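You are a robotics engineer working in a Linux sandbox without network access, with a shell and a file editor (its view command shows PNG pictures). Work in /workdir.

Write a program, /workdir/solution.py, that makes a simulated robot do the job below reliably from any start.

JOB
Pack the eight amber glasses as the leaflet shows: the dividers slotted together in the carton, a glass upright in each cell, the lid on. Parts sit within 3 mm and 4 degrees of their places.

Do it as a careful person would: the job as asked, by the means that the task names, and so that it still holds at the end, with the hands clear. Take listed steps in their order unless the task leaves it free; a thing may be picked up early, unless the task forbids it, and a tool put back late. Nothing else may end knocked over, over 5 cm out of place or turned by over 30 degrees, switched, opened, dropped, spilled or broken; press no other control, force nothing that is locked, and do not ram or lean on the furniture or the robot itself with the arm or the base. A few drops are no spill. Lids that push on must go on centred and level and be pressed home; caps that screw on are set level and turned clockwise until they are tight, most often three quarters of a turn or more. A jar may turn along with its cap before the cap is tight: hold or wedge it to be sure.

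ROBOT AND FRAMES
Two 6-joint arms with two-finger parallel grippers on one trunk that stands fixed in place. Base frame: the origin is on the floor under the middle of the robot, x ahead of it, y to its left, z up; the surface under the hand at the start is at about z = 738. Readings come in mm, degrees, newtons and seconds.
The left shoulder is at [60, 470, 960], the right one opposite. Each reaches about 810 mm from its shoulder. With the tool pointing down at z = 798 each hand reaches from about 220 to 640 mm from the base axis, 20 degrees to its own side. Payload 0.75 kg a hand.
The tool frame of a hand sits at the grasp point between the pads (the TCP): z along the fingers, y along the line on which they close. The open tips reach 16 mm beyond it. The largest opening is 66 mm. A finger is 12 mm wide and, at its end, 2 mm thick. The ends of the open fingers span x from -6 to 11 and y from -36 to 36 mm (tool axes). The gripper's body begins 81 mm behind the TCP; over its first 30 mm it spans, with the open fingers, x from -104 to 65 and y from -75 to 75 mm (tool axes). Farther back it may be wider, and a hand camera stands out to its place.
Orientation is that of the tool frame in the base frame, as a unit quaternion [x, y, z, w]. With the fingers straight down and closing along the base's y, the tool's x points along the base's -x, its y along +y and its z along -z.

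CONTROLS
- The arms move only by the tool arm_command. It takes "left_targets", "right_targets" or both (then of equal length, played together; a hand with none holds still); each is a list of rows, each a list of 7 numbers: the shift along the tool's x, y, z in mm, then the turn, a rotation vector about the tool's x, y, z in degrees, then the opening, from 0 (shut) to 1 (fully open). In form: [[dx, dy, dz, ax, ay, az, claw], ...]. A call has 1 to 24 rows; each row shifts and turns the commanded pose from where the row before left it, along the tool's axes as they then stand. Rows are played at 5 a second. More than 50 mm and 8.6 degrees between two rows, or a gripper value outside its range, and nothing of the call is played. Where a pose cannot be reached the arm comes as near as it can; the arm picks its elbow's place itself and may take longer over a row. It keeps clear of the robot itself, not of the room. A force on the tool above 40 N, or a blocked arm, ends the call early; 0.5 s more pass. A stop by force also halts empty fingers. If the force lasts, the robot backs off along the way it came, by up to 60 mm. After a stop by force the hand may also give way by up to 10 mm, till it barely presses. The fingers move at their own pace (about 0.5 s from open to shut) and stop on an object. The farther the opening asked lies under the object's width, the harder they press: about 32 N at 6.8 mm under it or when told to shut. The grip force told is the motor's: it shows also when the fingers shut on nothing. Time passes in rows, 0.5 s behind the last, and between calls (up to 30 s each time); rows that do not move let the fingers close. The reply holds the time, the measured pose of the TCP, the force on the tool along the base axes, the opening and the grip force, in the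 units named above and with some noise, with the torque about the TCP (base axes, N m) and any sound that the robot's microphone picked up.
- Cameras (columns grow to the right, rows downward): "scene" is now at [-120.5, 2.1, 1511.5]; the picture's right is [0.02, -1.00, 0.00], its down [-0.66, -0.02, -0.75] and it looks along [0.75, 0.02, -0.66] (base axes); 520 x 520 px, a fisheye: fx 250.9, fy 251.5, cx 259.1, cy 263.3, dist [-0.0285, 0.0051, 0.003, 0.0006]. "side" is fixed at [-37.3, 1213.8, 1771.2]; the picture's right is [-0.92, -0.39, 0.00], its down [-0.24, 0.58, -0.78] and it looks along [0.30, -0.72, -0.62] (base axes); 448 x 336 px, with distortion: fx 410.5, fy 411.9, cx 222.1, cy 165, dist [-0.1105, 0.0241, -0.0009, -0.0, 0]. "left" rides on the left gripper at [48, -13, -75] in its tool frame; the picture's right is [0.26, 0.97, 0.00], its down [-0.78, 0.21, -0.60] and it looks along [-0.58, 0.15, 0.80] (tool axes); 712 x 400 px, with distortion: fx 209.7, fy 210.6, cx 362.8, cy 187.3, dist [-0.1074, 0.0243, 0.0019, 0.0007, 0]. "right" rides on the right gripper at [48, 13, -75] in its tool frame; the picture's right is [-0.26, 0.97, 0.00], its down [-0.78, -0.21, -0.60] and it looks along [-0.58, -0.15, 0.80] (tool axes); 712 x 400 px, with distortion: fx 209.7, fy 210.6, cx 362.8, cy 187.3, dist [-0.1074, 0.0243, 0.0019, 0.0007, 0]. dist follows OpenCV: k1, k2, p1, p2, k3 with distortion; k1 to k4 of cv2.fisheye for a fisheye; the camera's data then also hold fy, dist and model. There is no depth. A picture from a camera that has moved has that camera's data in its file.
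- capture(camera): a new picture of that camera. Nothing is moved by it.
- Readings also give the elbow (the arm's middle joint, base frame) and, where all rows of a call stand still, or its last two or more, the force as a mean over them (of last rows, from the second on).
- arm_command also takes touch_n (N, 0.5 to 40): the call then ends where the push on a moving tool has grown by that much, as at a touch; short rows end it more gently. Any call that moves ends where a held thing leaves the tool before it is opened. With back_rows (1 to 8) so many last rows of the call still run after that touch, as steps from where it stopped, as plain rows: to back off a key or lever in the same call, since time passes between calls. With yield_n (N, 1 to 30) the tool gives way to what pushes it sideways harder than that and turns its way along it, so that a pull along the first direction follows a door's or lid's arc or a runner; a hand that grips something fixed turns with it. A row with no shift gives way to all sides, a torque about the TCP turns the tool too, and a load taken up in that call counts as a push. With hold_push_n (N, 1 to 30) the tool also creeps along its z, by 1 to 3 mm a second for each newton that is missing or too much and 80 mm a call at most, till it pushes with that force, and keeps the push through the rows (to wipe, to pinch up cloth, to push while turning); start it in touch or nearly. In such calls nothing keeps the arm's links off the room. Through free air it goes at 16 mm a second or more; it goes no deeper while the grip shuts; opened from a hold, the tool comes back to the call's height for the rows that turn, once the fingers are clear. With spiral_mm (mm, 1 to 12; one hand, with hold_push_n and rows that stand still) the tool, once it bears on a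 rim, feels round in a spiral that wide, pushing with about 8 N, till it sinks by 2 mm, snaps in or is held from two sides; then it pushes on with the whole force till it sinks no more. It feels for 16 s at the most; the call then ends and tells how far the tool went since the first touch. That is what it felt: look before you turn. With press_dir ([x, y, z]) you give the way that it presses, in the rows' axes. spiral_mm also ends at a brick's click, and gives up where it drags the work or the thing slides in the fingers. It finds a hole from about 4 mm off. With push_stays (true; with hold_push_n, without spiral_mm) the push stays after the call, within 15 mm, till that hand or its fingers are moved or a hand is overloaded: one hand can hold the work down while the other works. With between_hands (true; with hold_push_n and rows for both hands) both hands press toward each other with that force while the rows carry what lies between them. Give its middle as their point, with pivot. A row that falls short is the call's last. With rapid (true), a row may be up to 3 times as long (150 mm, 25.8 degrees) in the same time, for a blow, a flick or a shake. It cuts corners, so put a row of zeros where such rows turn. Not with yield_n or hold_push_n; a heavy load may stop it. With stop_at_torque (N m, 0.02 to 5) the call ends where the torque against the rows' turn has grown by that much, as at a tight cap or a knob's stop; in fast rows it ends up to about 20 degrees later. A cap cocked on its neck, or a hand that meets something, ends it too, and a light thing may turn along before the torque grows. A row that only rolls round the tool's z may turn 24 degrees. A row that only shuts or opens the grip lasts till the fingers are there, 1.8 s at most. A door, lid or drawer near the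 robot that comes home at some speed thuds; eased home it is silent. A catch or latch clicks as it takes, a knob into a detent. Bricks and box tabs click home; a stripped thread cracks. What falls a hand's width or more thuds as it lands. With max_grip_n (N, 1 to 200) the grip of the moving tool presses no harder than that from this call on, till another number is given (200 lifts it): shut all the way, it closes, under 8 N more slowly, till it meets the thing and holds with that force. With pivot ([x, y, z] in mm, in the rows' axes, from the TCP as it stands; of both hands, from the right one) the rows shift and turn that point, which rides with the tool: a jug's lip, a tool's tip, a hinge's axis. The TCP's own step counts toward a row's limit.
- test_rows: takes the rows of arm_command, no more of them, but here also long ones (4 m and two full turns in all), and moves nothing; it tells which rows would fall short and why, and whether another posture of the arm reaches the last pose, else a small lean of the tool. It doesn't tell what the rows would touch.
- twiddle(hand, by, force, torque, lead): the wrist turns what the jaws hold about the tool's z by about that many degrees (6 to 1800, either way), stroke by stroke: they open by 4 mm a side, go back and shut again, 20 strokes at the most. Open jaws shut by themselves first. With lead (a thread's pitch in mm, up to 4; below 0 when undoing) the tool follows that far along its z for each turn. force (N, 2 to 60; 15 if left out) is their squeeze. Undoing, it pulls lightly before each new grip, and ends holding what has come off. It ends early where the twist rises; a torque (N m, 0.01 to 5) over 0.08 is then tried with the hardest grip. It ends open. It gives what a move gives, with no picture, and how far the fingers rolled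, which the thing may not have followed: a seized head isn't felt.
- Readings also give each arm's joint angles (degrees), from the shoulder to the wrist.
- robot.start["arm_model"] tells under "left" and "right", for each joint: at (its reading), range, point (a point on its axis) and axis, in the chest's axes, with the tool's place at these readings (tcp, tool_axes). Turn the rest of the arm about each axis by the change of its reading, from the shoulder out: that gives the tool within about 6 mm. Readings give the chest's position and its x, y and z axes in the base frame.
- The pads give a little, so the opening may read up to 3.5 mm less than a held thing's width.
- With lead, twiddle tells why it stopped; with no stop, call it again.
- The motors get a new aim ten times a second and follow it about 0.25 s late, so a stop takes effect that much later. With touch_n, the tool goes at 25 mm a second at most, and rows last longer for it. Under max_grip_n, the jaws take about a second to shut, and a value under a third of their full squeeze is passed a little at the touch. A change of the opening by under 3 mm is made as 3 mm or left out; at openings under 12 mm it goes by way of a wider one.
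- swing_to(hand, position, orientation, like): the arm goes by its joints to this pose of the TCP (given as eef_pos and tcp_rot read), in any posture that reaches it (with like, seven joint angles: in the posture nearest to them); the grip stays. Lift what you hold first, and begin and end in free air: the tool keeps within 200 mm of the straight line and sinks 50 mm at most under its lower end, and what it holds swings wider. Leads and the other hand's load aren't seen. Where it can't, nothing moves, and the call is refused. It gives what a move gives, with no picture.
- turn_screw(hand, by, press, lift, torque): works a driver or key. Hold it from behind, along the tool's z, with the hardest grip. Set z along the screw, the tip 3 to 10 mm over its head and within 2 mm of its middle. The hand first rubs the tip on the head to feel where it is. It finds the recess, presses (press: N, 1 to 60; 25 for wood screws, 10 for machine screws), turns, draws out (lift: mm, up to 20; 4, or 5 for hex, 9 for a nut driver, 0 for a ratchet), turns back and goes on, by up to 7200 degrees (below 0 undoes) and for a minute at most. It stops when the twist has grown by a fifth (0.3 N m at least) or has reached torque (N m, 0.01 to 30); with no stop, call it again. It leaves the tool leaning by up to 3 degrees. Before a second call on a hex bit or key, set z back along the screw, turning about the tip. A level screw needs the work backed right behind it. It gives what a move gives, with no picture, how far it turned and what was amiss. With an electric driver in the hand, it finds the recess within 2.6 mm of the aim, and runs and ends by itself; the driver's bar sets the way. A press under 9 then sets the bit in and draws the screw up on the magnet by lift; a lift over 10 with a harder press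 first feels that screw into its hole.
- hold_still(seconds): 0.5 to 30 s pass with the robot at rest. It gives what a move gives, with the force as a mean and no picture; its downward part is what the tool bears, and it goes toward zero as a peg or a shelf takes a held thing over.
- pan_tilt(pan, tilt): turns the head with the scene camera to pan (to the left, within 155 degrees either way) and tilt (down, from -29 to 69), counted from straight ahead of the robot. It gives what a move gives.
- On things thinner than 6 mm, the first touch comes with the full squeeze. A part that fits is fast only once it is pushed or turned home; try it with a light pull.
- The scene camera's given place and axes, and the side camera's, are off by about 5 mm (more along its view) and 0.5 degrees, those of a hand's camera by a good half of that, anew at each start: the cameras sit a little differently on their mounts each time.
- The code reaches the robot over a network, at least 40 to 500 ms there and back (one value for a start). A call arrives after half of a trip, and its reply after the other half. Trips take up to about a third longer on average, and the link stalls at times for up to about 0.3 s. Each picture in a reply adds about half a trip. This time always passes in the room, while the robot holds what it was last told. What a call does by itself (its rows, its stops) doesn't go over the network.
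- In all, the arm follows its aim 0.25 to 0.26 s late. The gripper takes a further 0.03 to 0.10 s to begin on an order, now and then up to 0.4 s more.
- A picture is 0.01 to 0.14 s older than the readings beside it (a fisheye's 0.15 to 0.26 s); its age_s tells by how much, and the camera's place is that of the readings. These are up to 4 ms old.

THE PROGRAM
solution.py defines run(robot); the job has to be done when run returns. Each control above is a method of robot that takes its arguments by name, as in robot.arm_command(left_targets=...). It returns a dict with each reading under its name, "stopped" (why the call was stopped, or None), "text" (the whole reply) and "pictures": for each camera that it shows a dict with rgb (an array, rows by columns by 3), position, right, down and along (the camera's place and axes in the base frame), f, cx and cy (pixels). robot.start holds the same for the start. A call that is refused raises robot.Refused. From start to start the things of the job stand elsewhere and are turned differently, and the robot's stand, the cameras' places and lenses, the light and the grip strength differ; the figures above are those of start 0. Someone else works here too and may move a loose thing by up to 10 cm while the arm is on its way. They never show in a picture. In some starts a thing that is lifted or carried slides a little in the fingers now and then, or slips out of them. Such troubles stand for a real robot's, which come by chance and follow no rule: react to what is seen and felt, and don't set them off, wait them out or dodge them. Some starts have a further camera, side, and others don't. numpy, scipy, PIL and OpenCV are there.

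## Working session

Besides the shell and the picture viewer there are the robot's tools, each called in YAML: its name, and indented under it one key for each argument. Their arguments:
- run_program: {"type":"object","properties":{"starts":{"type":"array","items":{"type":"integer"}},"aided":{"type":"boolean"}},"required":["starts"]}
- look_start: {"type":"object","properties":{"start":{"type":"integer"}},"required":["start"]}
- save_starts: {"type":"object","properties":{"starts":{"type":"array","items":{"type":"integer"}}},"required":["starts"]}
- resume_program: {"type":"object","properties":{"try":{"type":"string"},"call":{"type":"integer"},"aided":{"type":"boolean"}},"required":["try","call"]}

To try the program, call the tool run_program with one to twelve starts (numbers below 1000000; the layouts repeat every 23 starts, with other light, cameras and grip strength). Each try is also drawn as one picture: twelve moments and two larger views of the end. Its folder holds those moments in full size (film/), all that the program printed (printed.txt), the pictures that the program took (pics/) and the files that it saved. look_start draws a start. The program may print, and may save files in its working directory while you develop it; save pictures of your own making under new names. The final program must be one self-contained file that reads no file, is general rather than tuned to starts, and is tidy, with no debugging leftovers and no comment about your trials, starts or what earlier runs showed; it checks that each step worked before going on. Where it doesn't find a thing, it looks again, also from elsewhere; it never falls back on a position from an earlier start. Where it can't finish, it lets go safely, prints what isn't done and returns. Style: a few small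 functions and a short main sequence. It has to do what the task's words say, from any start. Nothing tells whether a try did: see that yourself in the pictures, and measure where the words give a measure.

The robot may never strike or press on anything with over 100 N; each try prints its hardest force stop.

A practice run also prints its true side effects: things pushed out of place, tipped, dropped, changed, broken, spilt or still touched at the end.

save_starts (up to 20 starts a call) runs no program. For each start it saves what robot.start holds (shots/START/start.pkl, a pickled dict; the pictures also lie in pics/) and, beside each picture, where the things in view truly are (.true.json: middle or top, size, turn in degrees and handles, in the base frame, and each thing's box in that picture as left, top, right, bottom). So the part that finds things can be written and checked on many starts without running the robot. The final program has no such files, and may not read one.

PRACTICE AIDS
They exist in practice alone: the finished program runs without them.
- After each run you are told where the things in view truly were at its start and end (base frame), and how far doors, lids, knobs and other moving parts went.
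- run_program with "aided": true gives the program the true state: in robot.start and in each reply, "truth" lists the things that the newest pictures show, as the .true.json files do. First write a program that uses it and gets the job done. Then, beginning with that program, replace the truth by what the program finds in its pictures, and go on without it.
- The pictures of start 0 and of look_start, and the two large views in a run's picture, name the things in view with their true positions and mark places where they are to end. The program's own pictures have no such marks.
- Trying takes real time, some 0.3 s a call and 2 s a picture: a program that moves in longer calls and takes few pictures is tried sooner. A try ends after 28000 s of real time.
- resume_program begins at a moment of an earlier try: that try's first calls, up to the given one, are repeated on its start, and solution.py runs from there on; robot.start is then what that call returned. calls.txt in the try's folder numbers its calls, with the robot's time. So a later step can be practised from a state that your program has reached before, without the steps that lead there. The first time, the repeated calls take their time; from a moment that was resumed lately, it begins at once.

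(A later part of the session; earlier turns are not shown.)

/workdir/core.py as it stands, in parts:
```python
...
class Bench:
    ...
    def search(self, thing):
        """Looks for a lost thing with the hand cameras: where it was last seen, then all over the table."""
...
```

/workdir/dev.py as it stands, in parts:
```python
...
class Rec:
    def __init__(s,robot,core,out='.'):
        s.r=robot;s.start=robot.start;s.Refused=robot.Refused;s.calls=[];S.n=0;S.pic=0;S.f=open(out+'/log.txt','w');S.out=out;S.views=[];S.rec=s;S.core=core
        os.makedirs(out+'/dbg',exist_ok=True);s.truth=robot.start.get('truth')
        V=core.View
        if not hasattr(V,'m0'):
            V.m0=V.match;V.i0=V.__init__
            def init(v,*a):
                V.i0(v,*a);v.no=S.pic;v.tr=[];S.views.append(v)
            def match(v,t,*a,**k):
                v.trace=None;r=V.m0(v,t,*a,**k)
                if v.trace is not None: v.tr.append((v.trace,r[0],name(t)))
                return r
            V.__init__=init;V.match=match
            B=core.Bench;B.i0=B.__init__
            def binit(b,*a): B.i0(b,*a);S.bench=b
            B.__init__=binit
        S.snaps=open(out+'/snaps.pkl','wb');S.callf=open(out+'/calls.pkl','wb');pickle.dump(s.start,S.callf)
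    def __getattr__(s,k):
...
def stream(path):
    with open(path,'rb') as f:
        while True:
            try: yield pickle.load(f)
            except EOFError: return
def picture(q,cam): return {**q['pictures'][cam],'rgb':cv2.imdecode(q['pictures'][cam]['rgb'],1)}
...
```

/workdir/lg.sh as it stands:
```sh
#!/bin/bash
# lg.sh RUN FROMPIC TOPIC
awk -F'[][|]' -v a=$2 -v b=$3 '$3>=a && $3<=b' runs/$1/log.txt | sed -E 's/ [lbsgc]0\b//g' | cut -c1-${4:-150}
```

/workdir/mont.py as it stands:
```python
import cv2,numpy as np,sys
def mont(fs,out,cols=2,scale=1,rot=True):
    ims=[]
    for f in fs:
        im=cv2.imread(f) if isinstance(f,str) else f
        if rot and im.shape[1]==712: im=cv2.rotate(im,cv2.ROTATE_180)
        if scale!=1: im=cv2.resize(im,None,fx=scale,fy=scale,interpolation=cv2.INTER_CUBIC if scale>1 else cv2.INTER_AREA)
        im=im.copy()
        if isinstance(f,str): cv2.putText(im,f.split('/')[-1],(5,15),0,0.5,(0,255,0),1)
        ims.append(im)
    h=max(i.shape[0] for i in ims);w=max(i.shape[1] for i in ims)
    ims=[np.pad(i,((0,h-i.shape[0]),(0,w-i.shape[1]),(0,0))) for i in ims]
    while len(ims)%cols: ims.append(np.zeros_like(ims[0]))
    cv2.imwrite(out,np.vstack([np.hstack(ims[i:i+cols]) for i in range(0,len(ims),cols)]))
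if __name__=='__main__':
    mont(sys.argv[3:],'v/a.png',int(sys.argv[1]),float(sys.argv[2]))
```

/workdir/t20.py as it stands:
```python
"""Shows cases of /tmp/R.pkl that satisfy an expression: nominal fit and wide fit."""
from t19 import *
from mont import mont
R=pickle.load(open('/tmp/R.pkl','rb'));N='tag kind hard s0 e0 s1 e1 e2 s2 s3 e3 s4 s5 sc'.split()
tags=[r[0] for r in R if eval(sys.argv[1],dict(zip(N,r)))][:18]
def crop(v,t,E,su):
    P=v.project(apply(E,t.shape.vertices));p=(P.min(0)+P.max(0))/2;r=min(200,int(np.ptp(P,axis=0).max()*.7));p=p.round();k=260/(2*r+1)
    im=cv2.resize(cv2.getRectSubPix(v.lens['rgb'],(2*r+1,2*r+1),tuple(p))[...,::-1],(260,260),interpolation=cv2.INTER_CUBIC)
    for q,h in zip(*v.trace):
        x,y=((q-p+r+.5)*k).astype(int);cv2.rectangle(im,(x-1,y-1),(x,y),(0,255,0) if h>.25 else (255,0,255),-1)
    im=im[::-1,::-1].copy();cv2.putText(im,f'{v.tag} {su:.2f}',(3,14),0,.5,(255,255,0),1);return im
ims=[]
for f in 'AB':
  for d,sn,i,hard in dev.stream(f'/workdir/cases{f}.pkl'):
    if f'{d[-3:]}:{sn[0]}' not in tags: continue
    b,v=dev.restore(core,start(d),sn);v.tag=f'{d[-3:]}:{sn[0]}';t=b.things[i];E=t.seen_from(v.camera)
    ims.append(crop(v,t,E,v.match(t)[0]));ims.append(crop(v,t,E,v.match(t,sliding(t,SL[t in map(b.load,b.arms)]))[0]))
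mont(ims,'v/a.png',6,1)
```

View /workdir/v/a.png

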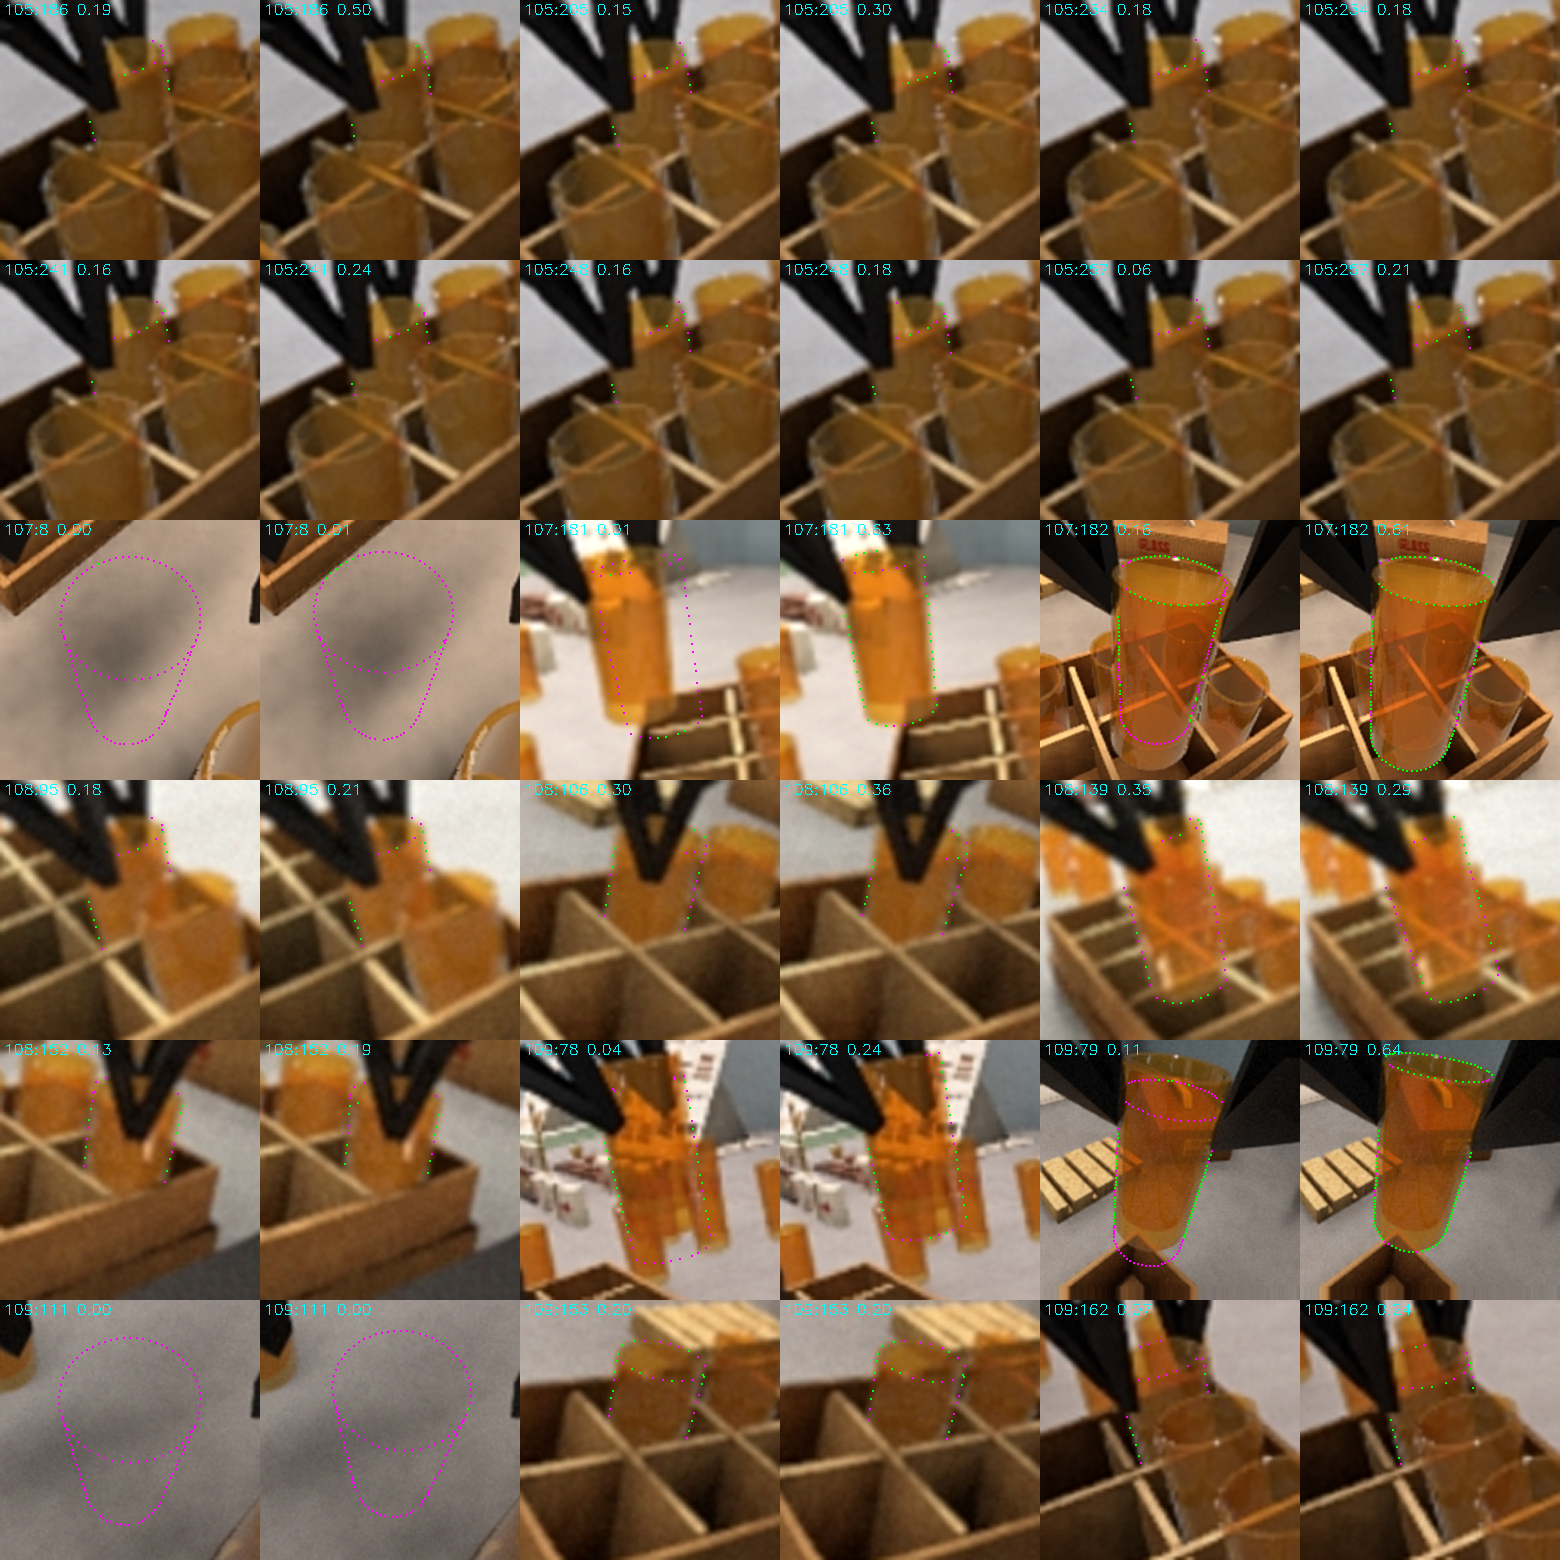

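```bash
cd /workdir && export OPENBLAS_NUM_THREADS=1 && sed -i 's/260/390/g; s/\[:18\]/[int(sys.argv[2]):][:8]/; s/a.png.,6,1/a.png'"'"',4,1/' t20.py && python3 t20.py "kind in('sh-in','lo-in') and e1>2.5" 0
```

```text
(no output)
```

View /workdir/v/a.png

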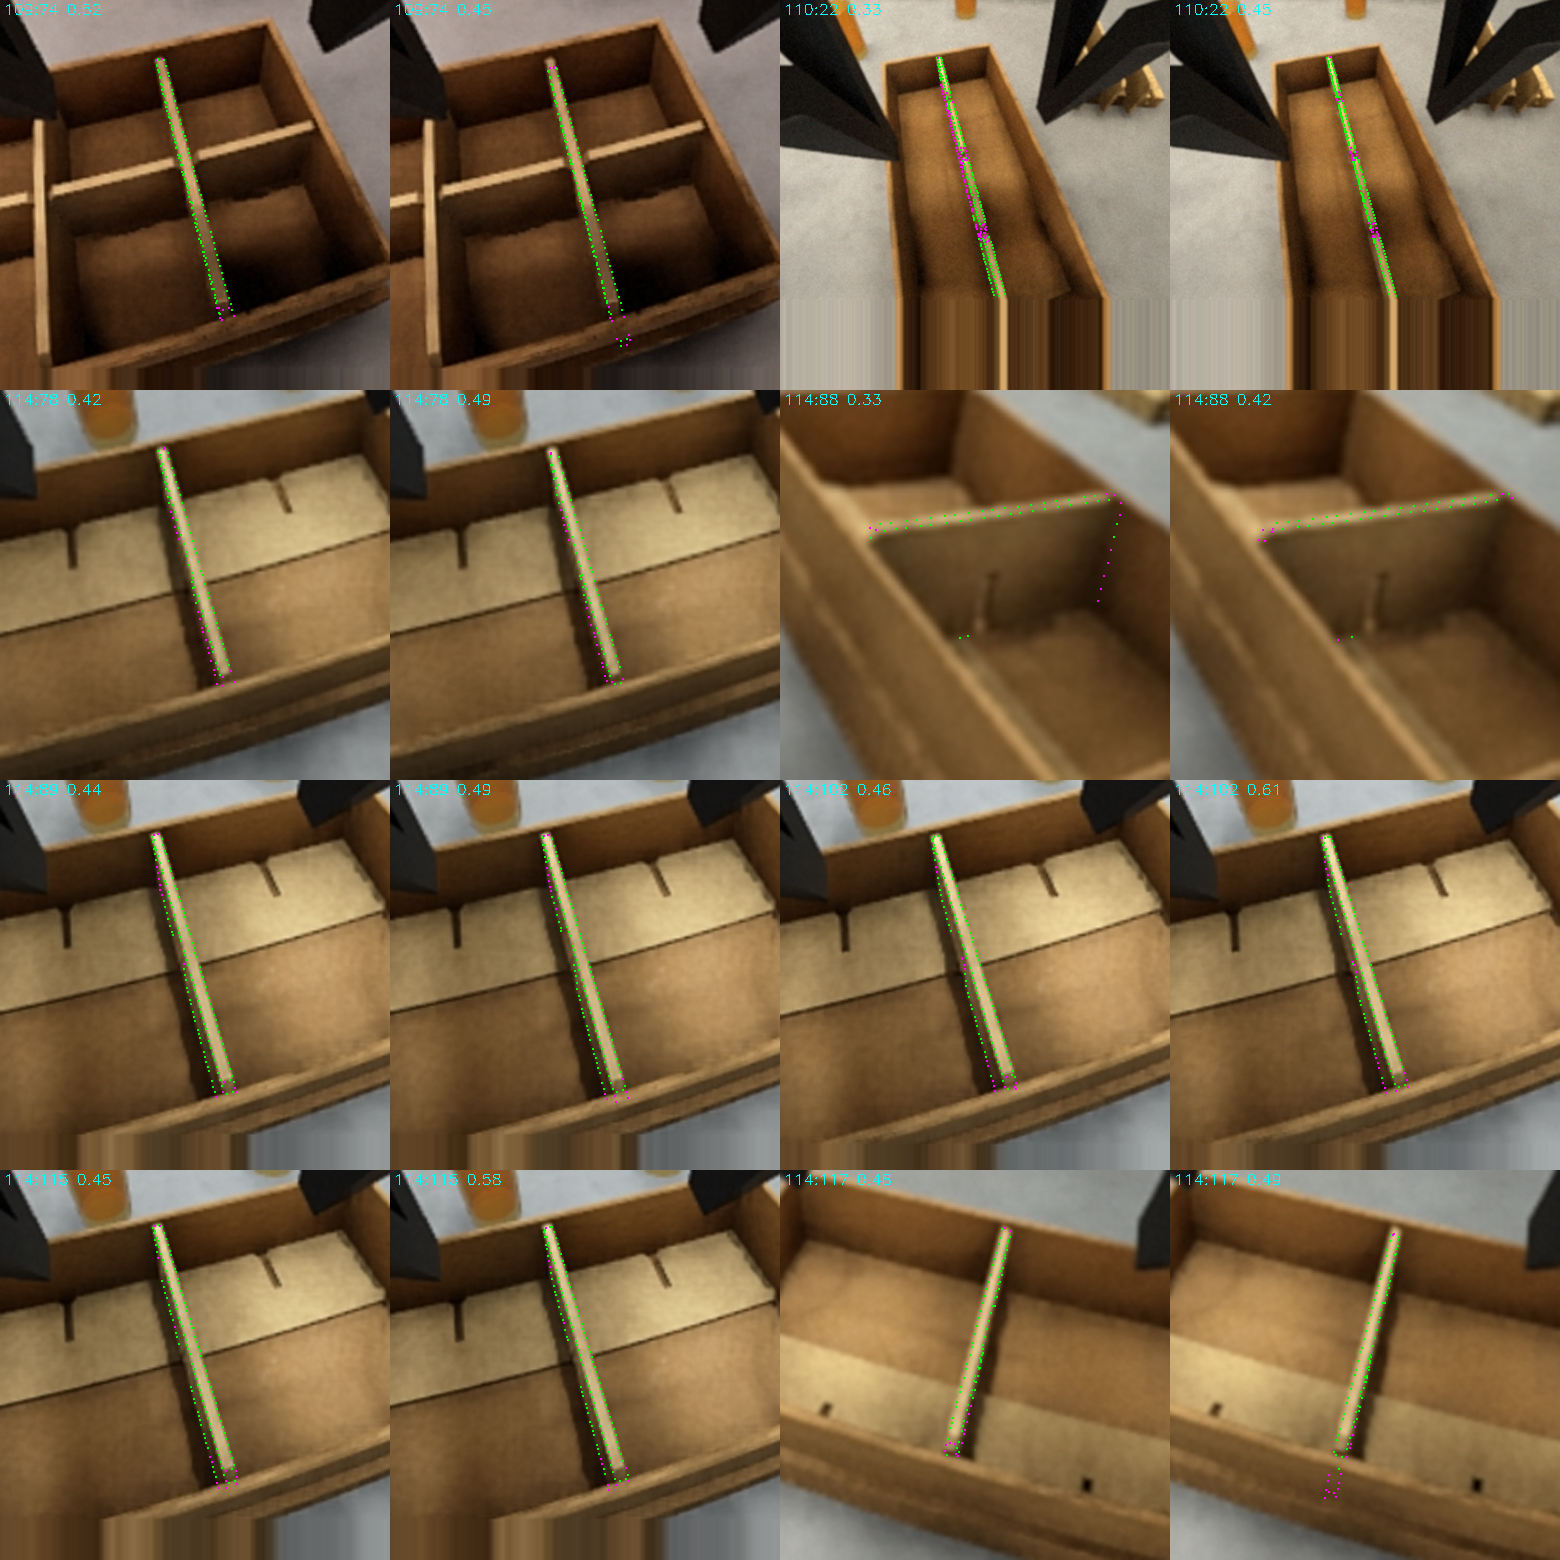

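```bash
cd /workdir && ./lg.sh 016_start114 14 66 170 | head -90
```

```text
[42|14]  see 14 carton .60 [-.3 .5 .6 0 0 0]
[43|14] at [.4 -.5 -.4 0 .1 .3]
[44|14] grip 3.2
[47|15]  see 15 carton .54 [.2 -.3 -.7 -2.6 -.4 -.1]
[47|15] offset [-1.4 1.1 139 -2.5 -.2 .1]
[49|16]  see 16 carton .59 [-.1 0 .1 0 -.1 0] g92 g88
[49|16] offset [1 -1.5 11.1 0 .1 .3]
[50|16] down [-1.4 -.8 -.8 0 .1 -.1]
[54|17]  see 17 carton .75 [.6 -2.8 .8 -.2 0 -.3] g71
[54|17] END [-.9 -2.4 .1 0 0 -.2] TRUE [2 -5 0.] 0
[56|19] == CARRY long right cost 1.3 slant 0 [574.4 -444.4] [374.4 -92.3]
[58|20]  see 20 l80 b78 long .66 [-.4 -1.1 0 -1 0 .1] s64 s76 s73
[60|21]  see 21 l77 b65 long .57 [0 .6 .2 .4 0 0] s68 s74 s68
[63|21] at [-.6 -.4 1.2 0 -.1 0]
[64|21] grip 2.9
[70|23]  see 22 carton .72 [-1.1 -1.3 .8 -.2 .1 -.1] long .68 [-1.2 -.5 -1.8 .1 1.9 -.1]
[70|23]  see 23 carton .61 [-.3 .8 .7 .1 .1 0] long .55 [-.8 -.3 -.2 -.2 -.2 -.2]
[70|23] offset [-4.1 .9 144.5 -.3 1.8 .1]
[78|25]  see 24 carton .75 [-.1 0 0 0 0 0] long .66 [-.5 -.2 -1.6 0 .5 -.1]
[78|25]  see 25 carton .78 [.1 -.3 0 0 0 0] long .50 [.1 0 0 .1 0 0] g76
[78|25] offset [-.5 -1.4 60.5 0 .4 -.1]
[81|27]  see 26 carton .76 [0 0 0 0 0 0.] long .69 [-.1 -.2 .4 0 0 -.1]
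[81|27]  see 27 carton .80 [0 .1 0 0 0 0] long .51 [.1 0 0 0 -.1 0] g75
[81|27] offset [.2 .1 62.9 .1 .1 -.2]
[84|29]  see 28 carton .75 [0 0 0 0 0 0.] long .77 [.1 -.1 -.5 0 .1 0]
[84|29]  see 29 carton .79 [0 -.3 0 0 0 0] long .45 [0 0 0 0 -.1 0] g77
[84|29] offset [.2 .6 47.7 .1 -.1 -.1]
[87|31]  see 30 carton .69 [-.1 .2 0 0 0 0] long .58 [-.1 0 .3 0 .4 0]
[87|31]  see 31 carton .78 [0 -.3 .1 0 0 0] long .40 [-.2 .1 0 -.1 -.1 0] g83
[87|31] offset [0 1.7 6.5 0 .1 .3]
[90|31] down [.8 .2 .1 .2 -.1 -.1]
[96|33]  see 32 c67 long .54 [.7 -1.1 .1 .1 0 -.1]
[96|33]  see 33 c64 long .65 [-.2 1.8 .2 .3 0 .4]
[96|33] END [1.4 .8 .3 .4 0 .2] TRUE [1 1 0.] 0
[97|34] == CARRY short right cost 2.1 slant 10 [572.5 -348.2] [374.4 -92.3]
[100|35]  see 35 l94 b80 s63 s57 short .62 [-.3 -.1 0 -.1 0 0]
[102|36]  see 36 l87 b59 s60 s73 short .59 [0 .1 0 .2 0 .1]
[105|36] at [-.2 -.7 .1 0 0 .4]
[106|36] grip 2.9
[111|38]  see 37 carton .61 [.7 -.1 .7 -.1 0 0] l58 short .62 [-1.4 -.1 -.1 -.9 .1 .2]
[111|38]  see 38 carton .64 [.3 -.2 .2 -.1 0 0] l69 short .55 [.6 -.6 .1 .6 -.1 -.5]
[111|38] offset [-.9 .3 142.2 -.4 .2 -.1]
[119|40]  see 39 carton .61 [0 0 .1 0 0 0] l59 short .64 [-.1 0 -.3 -.1 .2 .2]
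[119|40]  see 40 carton .80 [-.1 -.5 -.2 0 .1 .1] l74 short .46 [.4 -.1 0 .1 -.1 -.2]
[119|40] offset [.2 .2 62 -.1 .1 0]
[122|42]  see 41 carton .48 [1.3 1.2 .1 -.1 0 0] l23 short .66 [1 -.3 .8 .1 -2.2 -.1]
[122|42]  see 42 carton .75 [-1.3 .9 1.7 -.7 -.1 -.1] l7 short .63 [1 .1 -.1 0 -.9 0]
[122|42] offset [1.4 -1.1 50 0 -3.8 0]
[128|44]  see 43 carton .59 [-.2 .1 .1 0 0 0] l17 short .65 [-.2 0 .4 0 .2 .1]
[128|44]  see 44 carton .70 [.1 -.2 -.7 .1 0 0] l9 short .55 [.4 -.1 -.1 0 -.3 -.1]
[128|44] offset [.1 .2 63.2 -.2 -.1 .1]
[131|46]  see 45 carton .60 [-.2 .4 0 0 0 -.1] l22 short .73 [-.2 0 .3 0 0 0]
[131|46]  see 46 carton .74 [.3 -.3 -.3 .1 0 .1] l7 short .55 [.4 0 0 0 -.3 0]
[131|46] offset [.7 .5 46.7 .1 -.2 -.1]
[134|48]  see 47 carton .58 [-.2 1 0 0 0 -.1] l14 short .60 [.3 0 -.2 0 .2 0]
[134|48]  see 48 carton .76 [.1 -.2 -.2 .1 0 .1] l6 short .52 [0 -.1 -.2 .1 -.3 -.1]
[134|48] offset [.9 -.7 18.4 0 -.1 -.3]
[135|48] down [2.5 -1.6 2.5 -.3 -.4 -.3]
[140|50]  see 49 c59 l16 short .39 [-1.6 .3 2.6 0 -.3 -1.3]
[140|50]  see 50 c60 l10 short .73 [-.8 1 .5 -.1 -.4 1.4]
[140|50] END [.2 -.5 3.1 -.1 -.7 -.2] TRUE [-1 -1 4.] 2
[141|51] == CARRY short right cost 2.2 slant 15 [375.5 -86.8] [375 -87.]
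[144|52]  see 52 c59 l13 short .74 [-.2 -1.1 0 -.4 0 -.1]
[146|53]  see 53 c79 l7 short .75 [.1 .4 -.1 .2 0 .1] g92
[147|53] at [.6 -.2 -.3 .1 -.3 .2]
[148|53] grip 2.9
[153|55]  see 54 carton .58 [0 0 .3 0 0 0] l21 short .66 [.2 -.6 -.6 -.8 -.9 .2]
[153|55]  see 55 carton .59 [.8 -.2 .3 .1 -.1 -.2] l11 short .51 [.5 .1 0 .6 -.3 -.5]
[153|55] offset [-.7 .1 138.4 -.1 -1.1 0]
[160|57]  see 56 carton .60 [-.1 .2 0 0 0 0] l14 short .68 [-.2 .1 -.7 -.1 .7 .2]
[160|57]  see 57 carton .71 [-.1 -.1 -.2 .1 0 .1] l8 short .54 [.4 -.3 -.3 .1 -.6 -.3]
[160|57] offset [.3 0 61.1 .1 .1 -.4]
[163|59]  see 58 carton .61 [-.1 .1 .1 0 0 0] l12 short .66 [.1 -.1 .6 0 -1.2 0]
[163|59]  see 59 carton .76 [-.1 -.4 0 .1 0 .1] l9 short .49 [.4 0 .3 -.1 .6 -.1]
[163|59] offset [-.6 .9 47.4 .2 .1 -.2]
[166|61]  see 60 carton .60 [0 -.1 .1 0 0 0] l17 short .54 [.2 0 -.4 0 -.2 0]
[166|61]  see 61 carton .80 [-.2 -.4 -.2 0 0 0] l9 short .42 [.1 0 0 .1 .2 -.1]
[166|61] offset [.5 0 17.6 .2 .1 -.3]
[167|61] down [-.5 -1.4 2.3 0 -.1 0]
[172|63]  see 62 c59 l14 short .61 [-.5 -.6 2.3 .1 -.1 -.5]
[172|63]  see 63 c63 l9 short .77 [.5 1.3 .8 0 -.1 .8]
[172|63] END [-.6 -.7 3 .1 -.1 .3] TRUE [0 -1 4.] 1
[173|64] == CARRY short right cost 2.1 slant 15 [376.6 -88.6] [375.9 -88.1]
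[176|65]  see 65 c59 l12 short .71 [-.3 -.4 0 -.3 0 0]
[178|66]  see 66 c80 l8 short .75 [.5 .3 -.1 .2 .1 .1]
[179|66] at [-.3 .3 .2 .1 -.1 -.2]
[180|66] grip 2.9
```

```bash
cd /workdir && export OPENBLAS_NUM_THREADS=1 && cat > sh.py <<'EOF'
"""sh.py RUN cols x0 y0 x1 y1 scale pics... : crops of raw pictures (hand pictures turned upright)."""
import sys,dev,cv2
from mont import mont
d='runs/'+sys.argv[1];cols,x0,y0,x1,y1=map(int,sys.argv[2:7]);k=float(sys.argv[7]);want=list(map(int,sys.argv[8:]));ims={}
for sn in dev.stream(d+'/snaps.pkl'):
    if sn[0] in want:
        im=dev.picture(sn[3],sn[2])['rgb'][...,::-1]
        im=im[150:420,90:470] if sn[2]=='scene' else im[::-1,::-1][y0:y1,x0:x1]
        im=cv2.resize(im,None,fx=k,fy=k,interpolation=cv2.INTER_CUBIC);cv2.putText(im,str(sn[0]),(5,18),0,.6,(0,255,0),1);ims[sn[0]]=im
    if len(ims)==len(want): break
mont([ims[w] for w in want if w in ims],'v/a.png',cols,1,False)
EOF
python3 sh.py 016_start114 2 190 60 520 360 2.4 39 41 40 42; python3 - <<'EOF'
import dev,numpy as np
for i,c in enumerate(dev.stream('runs/016_start114/calls.pkl')):
    if 112<=i<=124 and c[0]=='arm_command':
        r=c[2];print(i,r['t'],r['right_eef_pos'],r['right_ft_force'],np.array(c[1].get('right_targets',[[0]*7]))[:,:3].round(1).tolist() if i in(117,120) else '')
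EOF
```

```text
112 246.6 [375.3, -110.1, 850.7] [0.6, 0.9, 3.0] 
113 248.0 [379.2, -111.1, 849.3] [-7.5, -7.0, 0.5] 
114 249.4 [376.6, -112.5, 848.4] [8.4, 8.4, -4.4] 
115 250.8 [376.2, -112.3, 848.5] [-4.7, -4.3, 1.8] 
116 252.2 [375.8, -111.8, 848.5] [-6.2, -7.4, 1.9] 
117 253.7 [376.4, -111.0, 849.2] [-6.4, -7.2, 0.6] [[-0.6, -0.4, -0.3], [0.0, 0.0, 0.0]]
120 257.9 [377.1, -109.3, 837.2] [-1.1, -2.0, 8.4] [[2.9, 2.6, 6.9], [0.6, 0.1, 3.7], [0.6, 0.1, 3.7], [0.6, 0.1, 3.7], [0.0, 0.0, 0.0]]
123 262.0 [377.2, -106.0, 852.1] [-6.7, -8.3, 0.1] 
124 263.4 [376.5, -108.9, 849.8] [7.5, 8.0, -4.2] 
```

View /workdir/v/a.png

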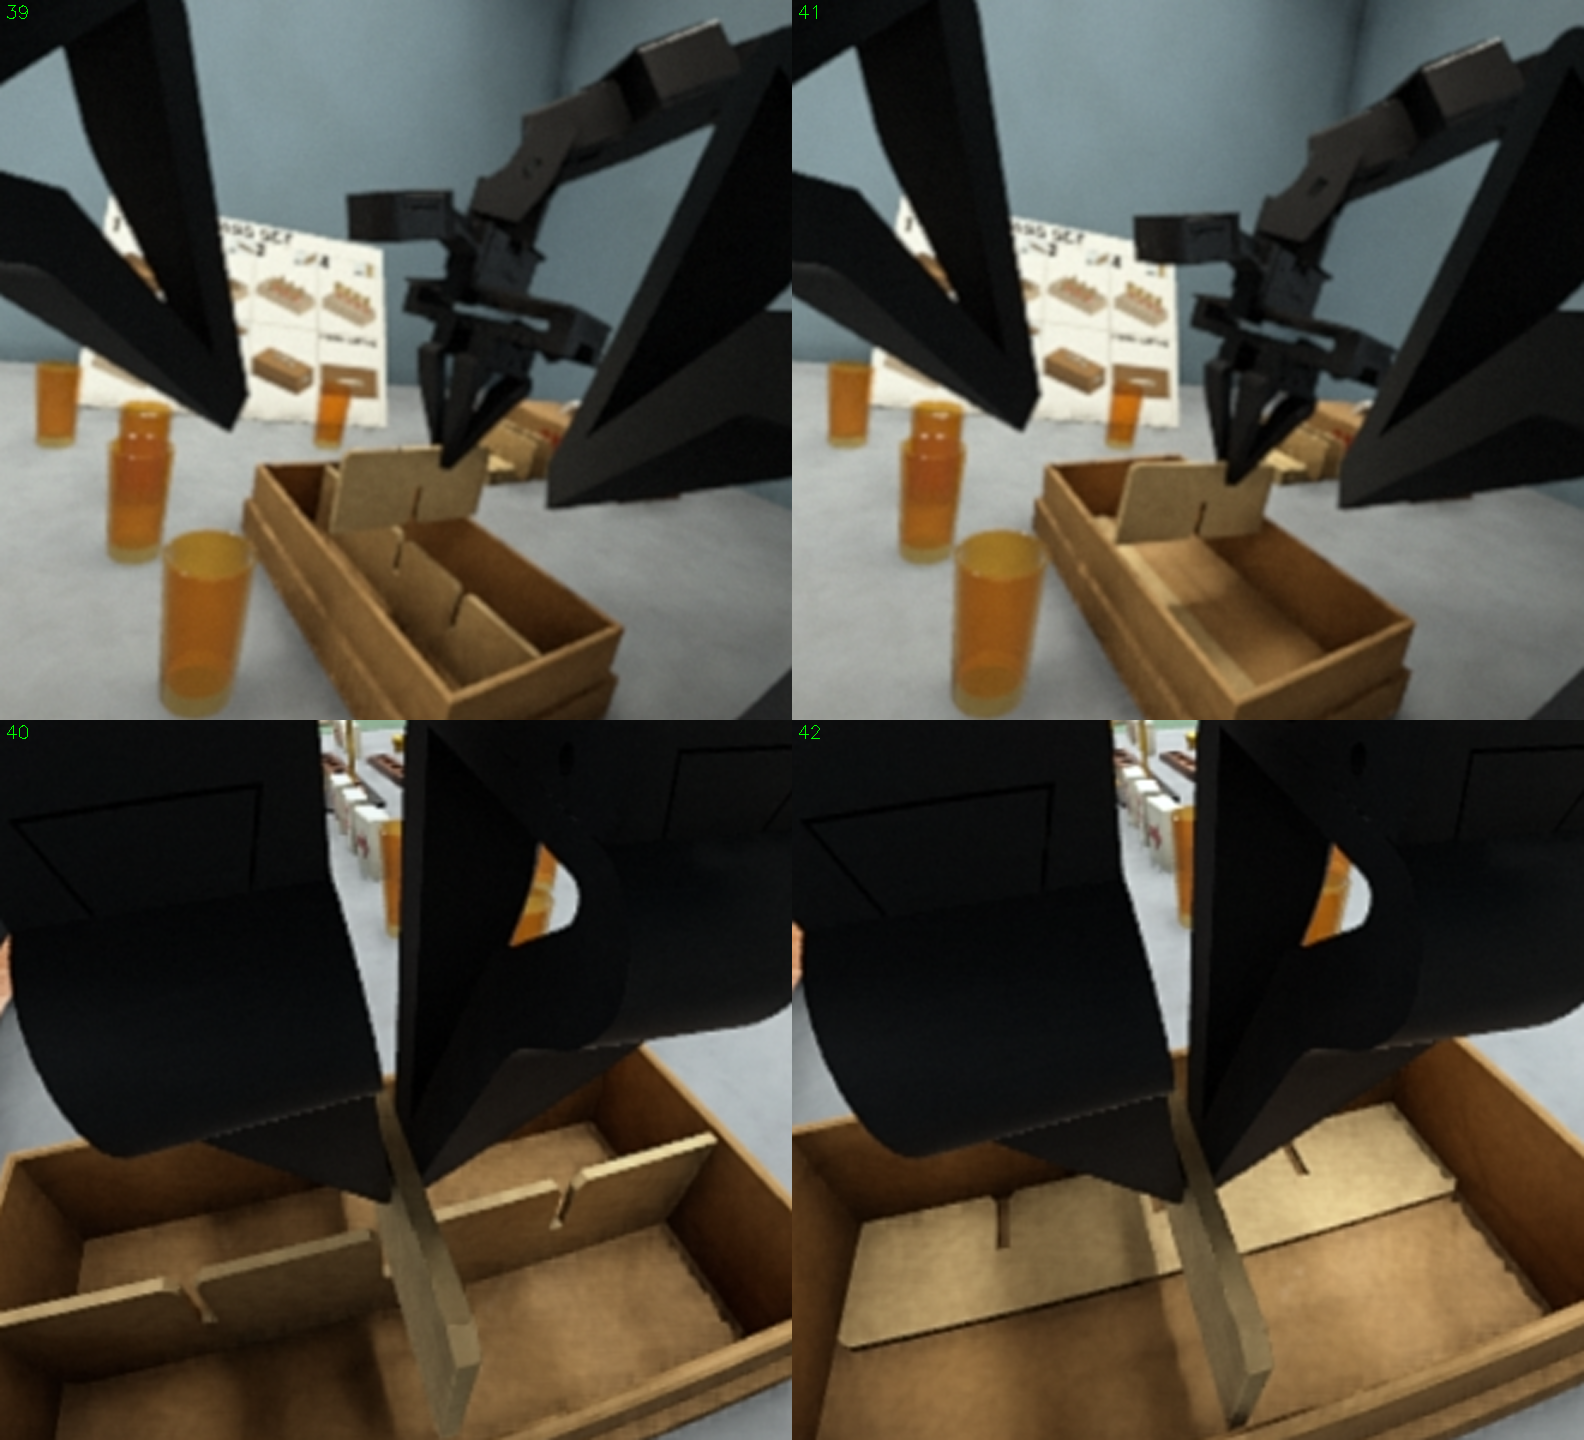

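```bash
cd /workdir && cat > t21.py <<'EOF'
"""Offsets at the stops, by kind of part."""
import re,glob,sys,numpy as np
np.set_printoptions(precision=1,suppress=True,linewidth=200)
R={}
for f in sorted(glob.glob(f'runs/{sys.argv[1]}*/log.txt')):
    k=None
    for l in open(f):
        if '== CARRY' in l: k=l.split()[3]
        m=re.search(r'\|(\d+)\] (offset|down|END) \[([^\]]*)\]',l)
        if m and k:
            v=np.array(m[3].split(),float);h=m[2] if m[2]!='offset' else 'high' if v[2]>80 else '60' if v[2]>56 else '45' if v[2]>32 else '18' if v[2]>12 else '5'
            R.setdefault((k,h),[]).append((f[-11:-8]+':'+m[1],v))
for k in sorted(R):
    V=np.array([r[1] for r in R[k]]);print(k,len(V),'rms',np.sqrt(((V-[0,0,V[:,2].mean(),0,0,0])**2).mean(0)),'z',V[:,2].mean().round(1),'max',abs(V).max(0))
for k in sys.argv[2:]:
    print(k,[f'{t} {v}' for t,v in R[tuple(k.split(','))] if abs(v[3:]).max()>1 or abs(v[:2]).max()>1.5])
EOF
python3 t21.py "01[56]" short,45 long,45 short,END
```

```text
('carton', '18') 6 rms [1.3 1.4 1.5 0.2 0.3 0.2] z 13.9 max [ 2.6  3.3 16.9  0.5  0.4  0.4]
('carton', '5') 8 rms [0.8 2.1 0.3 0.3 0.3 0.4] z 11.4 max [ 1.4  5.  11.9  0.7  0.5  0.9]
('carton', 'END') 14 rms [1.4 1.6 0.1 0.1 0.1 0.3] z 0.1 max [2.6 3.5 0.3 0.2 0.2 0.5]
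('carton', 'down') 14 rms [1.3 1.8 3.3 0.2 0.3 0.2] z 2.9 max [ 2.7  4.6 10.2  0.5  0.8  0.4]
('carton', 'high') 14 rms [1.4 1.7 3.1 1.9 0.3 0.4] z 142.0 max [  4.3   4.3 146.7   3.7   0.6   0.8]
('glass', '18') 9 rms [8.5 5.3 4.6 2.2 5.9 0.2] z 17.2 max [17.8 13.9 27.4  5.5 14.   0.3]
('glass', '45') 6 rms [10.8  6.2  3.7  2.3  6.6  0.4] z 52.1 max [19.  14.8 55.9  5.3 13.7  0.8]
('glass', '5') 143 rms [3.2 1.8 2.3 0.9 1.2 0.2] z 7.3 max [18.2 15.7 12.   8.7  7.2  0.7]
('glass', '60') 231 rms [2.4 1.5 1.6 1.6 1.6 0.2] z 63.9 max [16.7 13.9 71.8 13.  14.8  1.8]
('glass', 'END') 106 rms [1.5 1.  0.2 0.  0.  0.2] z -0.2 max [10.2  2.8  1.2  0.1  0.2  0.4]
('glass', 'down') 106 rms [0.8 0.9 0.8 0.2 0.2 0.2] z 0.1 max [4.3 2.5 3.9 0.5 0.6 0.4]
('glass', 'high') 116 rms [4.5 2.2 4.9 3.  1.6 0.4] z 113.5 max [ 20.9   9.4 128.2  17.9   9.8   1.7]
('lid', '18') 8 rms [0.9 1.1 0.7 0.1 0.3 0.2] z 20.6 max [ 2.2  1.5 21.7  0.2  0.5  0.4]
('lid', '45') 13 rms [0.7 0.8 0.7 0.1 0.2 0.3] z 41.3 max [ 1.8  1.5 43.1  0.2  0.5  0.7]
('lid', '60') 3 rms [1.6 2.5 0.1 0.2 0.3 0.4] z 79.0 max [ 2.   3.7 79.1  0.3  0.3  0.7]
('lid', 'END') 8 rms [0.9 0.7 0.2 0.1 0.1 0.1] z -0.1 max [1.4 1.2 0.4 0.1 0.1 0.2]
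('lid', 'down') 8 rms [1.5 1.2 0.5 0.2 0.4 0.1] z -0.6 max [2.2 1.9 1.1 0.4 0.8 0.2]
('lid', 'high') 5 rms [2.3 4.  1.8 0.3 0.2 0.4] z 81.6 max [ 4.1  6.6 85.1  0.6  0.4  0.7]
('long', '45') 17 rms [0.7 0.9 1.3 0.2 0.3 0.2] z 46.5 max [ 1.7  2.1 48.9  0.4  0.8  0.4]
('long', '5') 17 rms [1.8 0.6 1.6 0.2 0.6 0.2] z 4.5 max [6.4 1.7 7.5 0.4 1.2 0.3]
('long', '60') 23 rms [0.7 0.6 1.  0.2 0.5 0.2] z 61.5 max [ 1.5  1.5 63.3  0.4  0.9  0.4]
('long', 'END') 16 rms [0.8 0.7 0.2 0.7 0.1 0.2] z -0.2 max [1.5 1.8 0.5 1.7 0.1 0.5]
('long', 'down') 16 rms [0.5 0.5 0.5 0.1 0.2 0.2] z -0.8 max [1.  1.  1.9 0.2 0.3 0.4]
('long', 'high') 16 rms [1.7 2.1 3.2 0.3 1.  0.3] z 142.6 max [  4.1   4.7 149.5   0.6   3.    0.6]
('short', '18') 58 rms [0.8 1.1 1.7 0.3 0.6 0.3] z 18.3 max [ 2.6  2.5 25.6  1.3  2.8  1.2]
('short', '45') 65 rms [1.1 1.2 1.7 1.1 1.7 0.7] z 47.5 max [ 6.8  5.  53.3  5.8  9.9  4.6]
('short', '60') 87 rms [2.4 1.2 2.1 1.7 1.6 0.3] z 61.9 max [13.6  6.9 73.3 10.3  8.9  1.2]
('short', 'END') 55 rms [0.9 1.2 1.1 0.7 0.2 0.4] z 0.3 max [3.1 3.7 3.5 2.7 1.1 1.5]
('short', 'down') 55 rms [1.1 1.8 3.  0.4 0.3 0.3] z 0.2 max [ 3.5  7.8 18.7  1.9  1.1  0.9]
('short', 'high') 56 rms [2.3 1.4 2.3 0.7 0.8 0.4] z 142.4 max [  5.4   3.4 148.    4.5   3.    1.1]
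short,45 ['105:44 [ 0.9 -2.1 47.7 -0.2 -0.7  0.4]', '109:38 [ 0.7 -0.6 46.8  0.3 -1.2  0.1]', '110:46 [-0.6  1.6 44.5  0.3  0.3  0.2]', '111:47 [-0.7  1.4 47.1  0.   1.2  0.7]', '111:60 [-0.3 -2.2 45.8 -0.1  0.4  0. ]', '111:73 [ 0.3  1.5 45.4  0.   1.1  0.4]', '112:34 [ 0.1  0.5 52.3 -4.3 -9.9  0.4]', '112:40 [-3.6 -3.  48.9 -5.8 -7.2 -1. ]', '112:50 [ 6.8  5.  53.3  4.7 -1.8  1.7]', '112:56 [-0.2  1.6 45.5  0.3  0.1  0.1]', '112:82 [ 0.6 -1.8 47.5 -0.3  0.3 -0.3]', '113:34 [ 0.6  2.1 48.3  0.1  0.1  0.1]', '114:42 [ 1.4 -1.1 50.   0.  -3.8  0. ]', '114:111 [ 0.9  0.3 46.9  0.1 -1.3 -0.1]', '115:84 [ 0.   1.5 49.5  1.   0.2 -4.6]', '116:28 [-0.2  2.4 44.4  0.7  0.1  0.2]', '116:41 [ 0.1 -1.8 50.6 -0.4 -0.2  0.3]']
long,45 ['101:23 [-0.5 -2.1 45.6  0.  -0.4  0.4]', '102:21 [ 0.3  1.7 44.9  0.3 -0.1  0.1]', '107:24 [-1.7  0.8 45.5  0.1  0.5  0. ]']
short,END ['102:64 [-0.7 -1.6  0.3 -0.4  0.   0. ]', '105:61 [-1.2 -2.7 -0.1 -1.7  0.   0.2]', '105:74 [-2.1  0.9 -0.6 -0.2  0.3 -0.1]', '105:89 [-1.   2.  -0.1 -0.2  0.  -0.2]', '105:106 [ 0.2  1.8 -0.1 -0.1  0.   0.4]', '107:69 [-0.8  1.6  0.   0.   0.   0.4]', '108:59 [-1.3 -0.4  0.3 -1.6  0.   0.5]', '109:74 [ 1.6 -0.2  0.  -0.2 -0.1  0.1]', '110:50 [-0.4  2.  -0.1  0.   0.   0.1]', '111:64 [-3.1 -0.7  0.   0.   0.  -0.5]', '112:86 [ 1.4  1.  -0.1  2.   0.   0.2]', '113:38 [ 1.3  2.  -0.3  0.   0.   0.4]', '113:53 [-0.6 -1.7 -0.1 -1.1  0.1 -0.4]', '113:66 [-1.6  0.4 -0.1 -0.1  0.1  0.2]', '113:79 [-0.6  2.  -0.2 -0.1  0.   0.5]', '114:76 [ 0.1 -0.1  3.3 -0.2 -1.1  0.9]', '114:89 [-2.  -0.3  3.5 -0.4 -0.3  0.6]', '114:128 [ 0.7 -1.8  3.1 -1.9 -0.5  0.1]', '115:47 [-1.1 -1.8 -0.4 -0.3  0.   0.4]', '115:60 [ 1.5  3.7 -0.8  2.7  0.1 -0.2]', '115:73 [-0.6  1.7  0.4  0.4  0.  -0.5]', '115:100 [ 0.3  1.1 -0.2  0.2  0.   1.5]', '116:68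 [ 0.2 -1.9 -0.1 -0.3  0.   0.2]']
```

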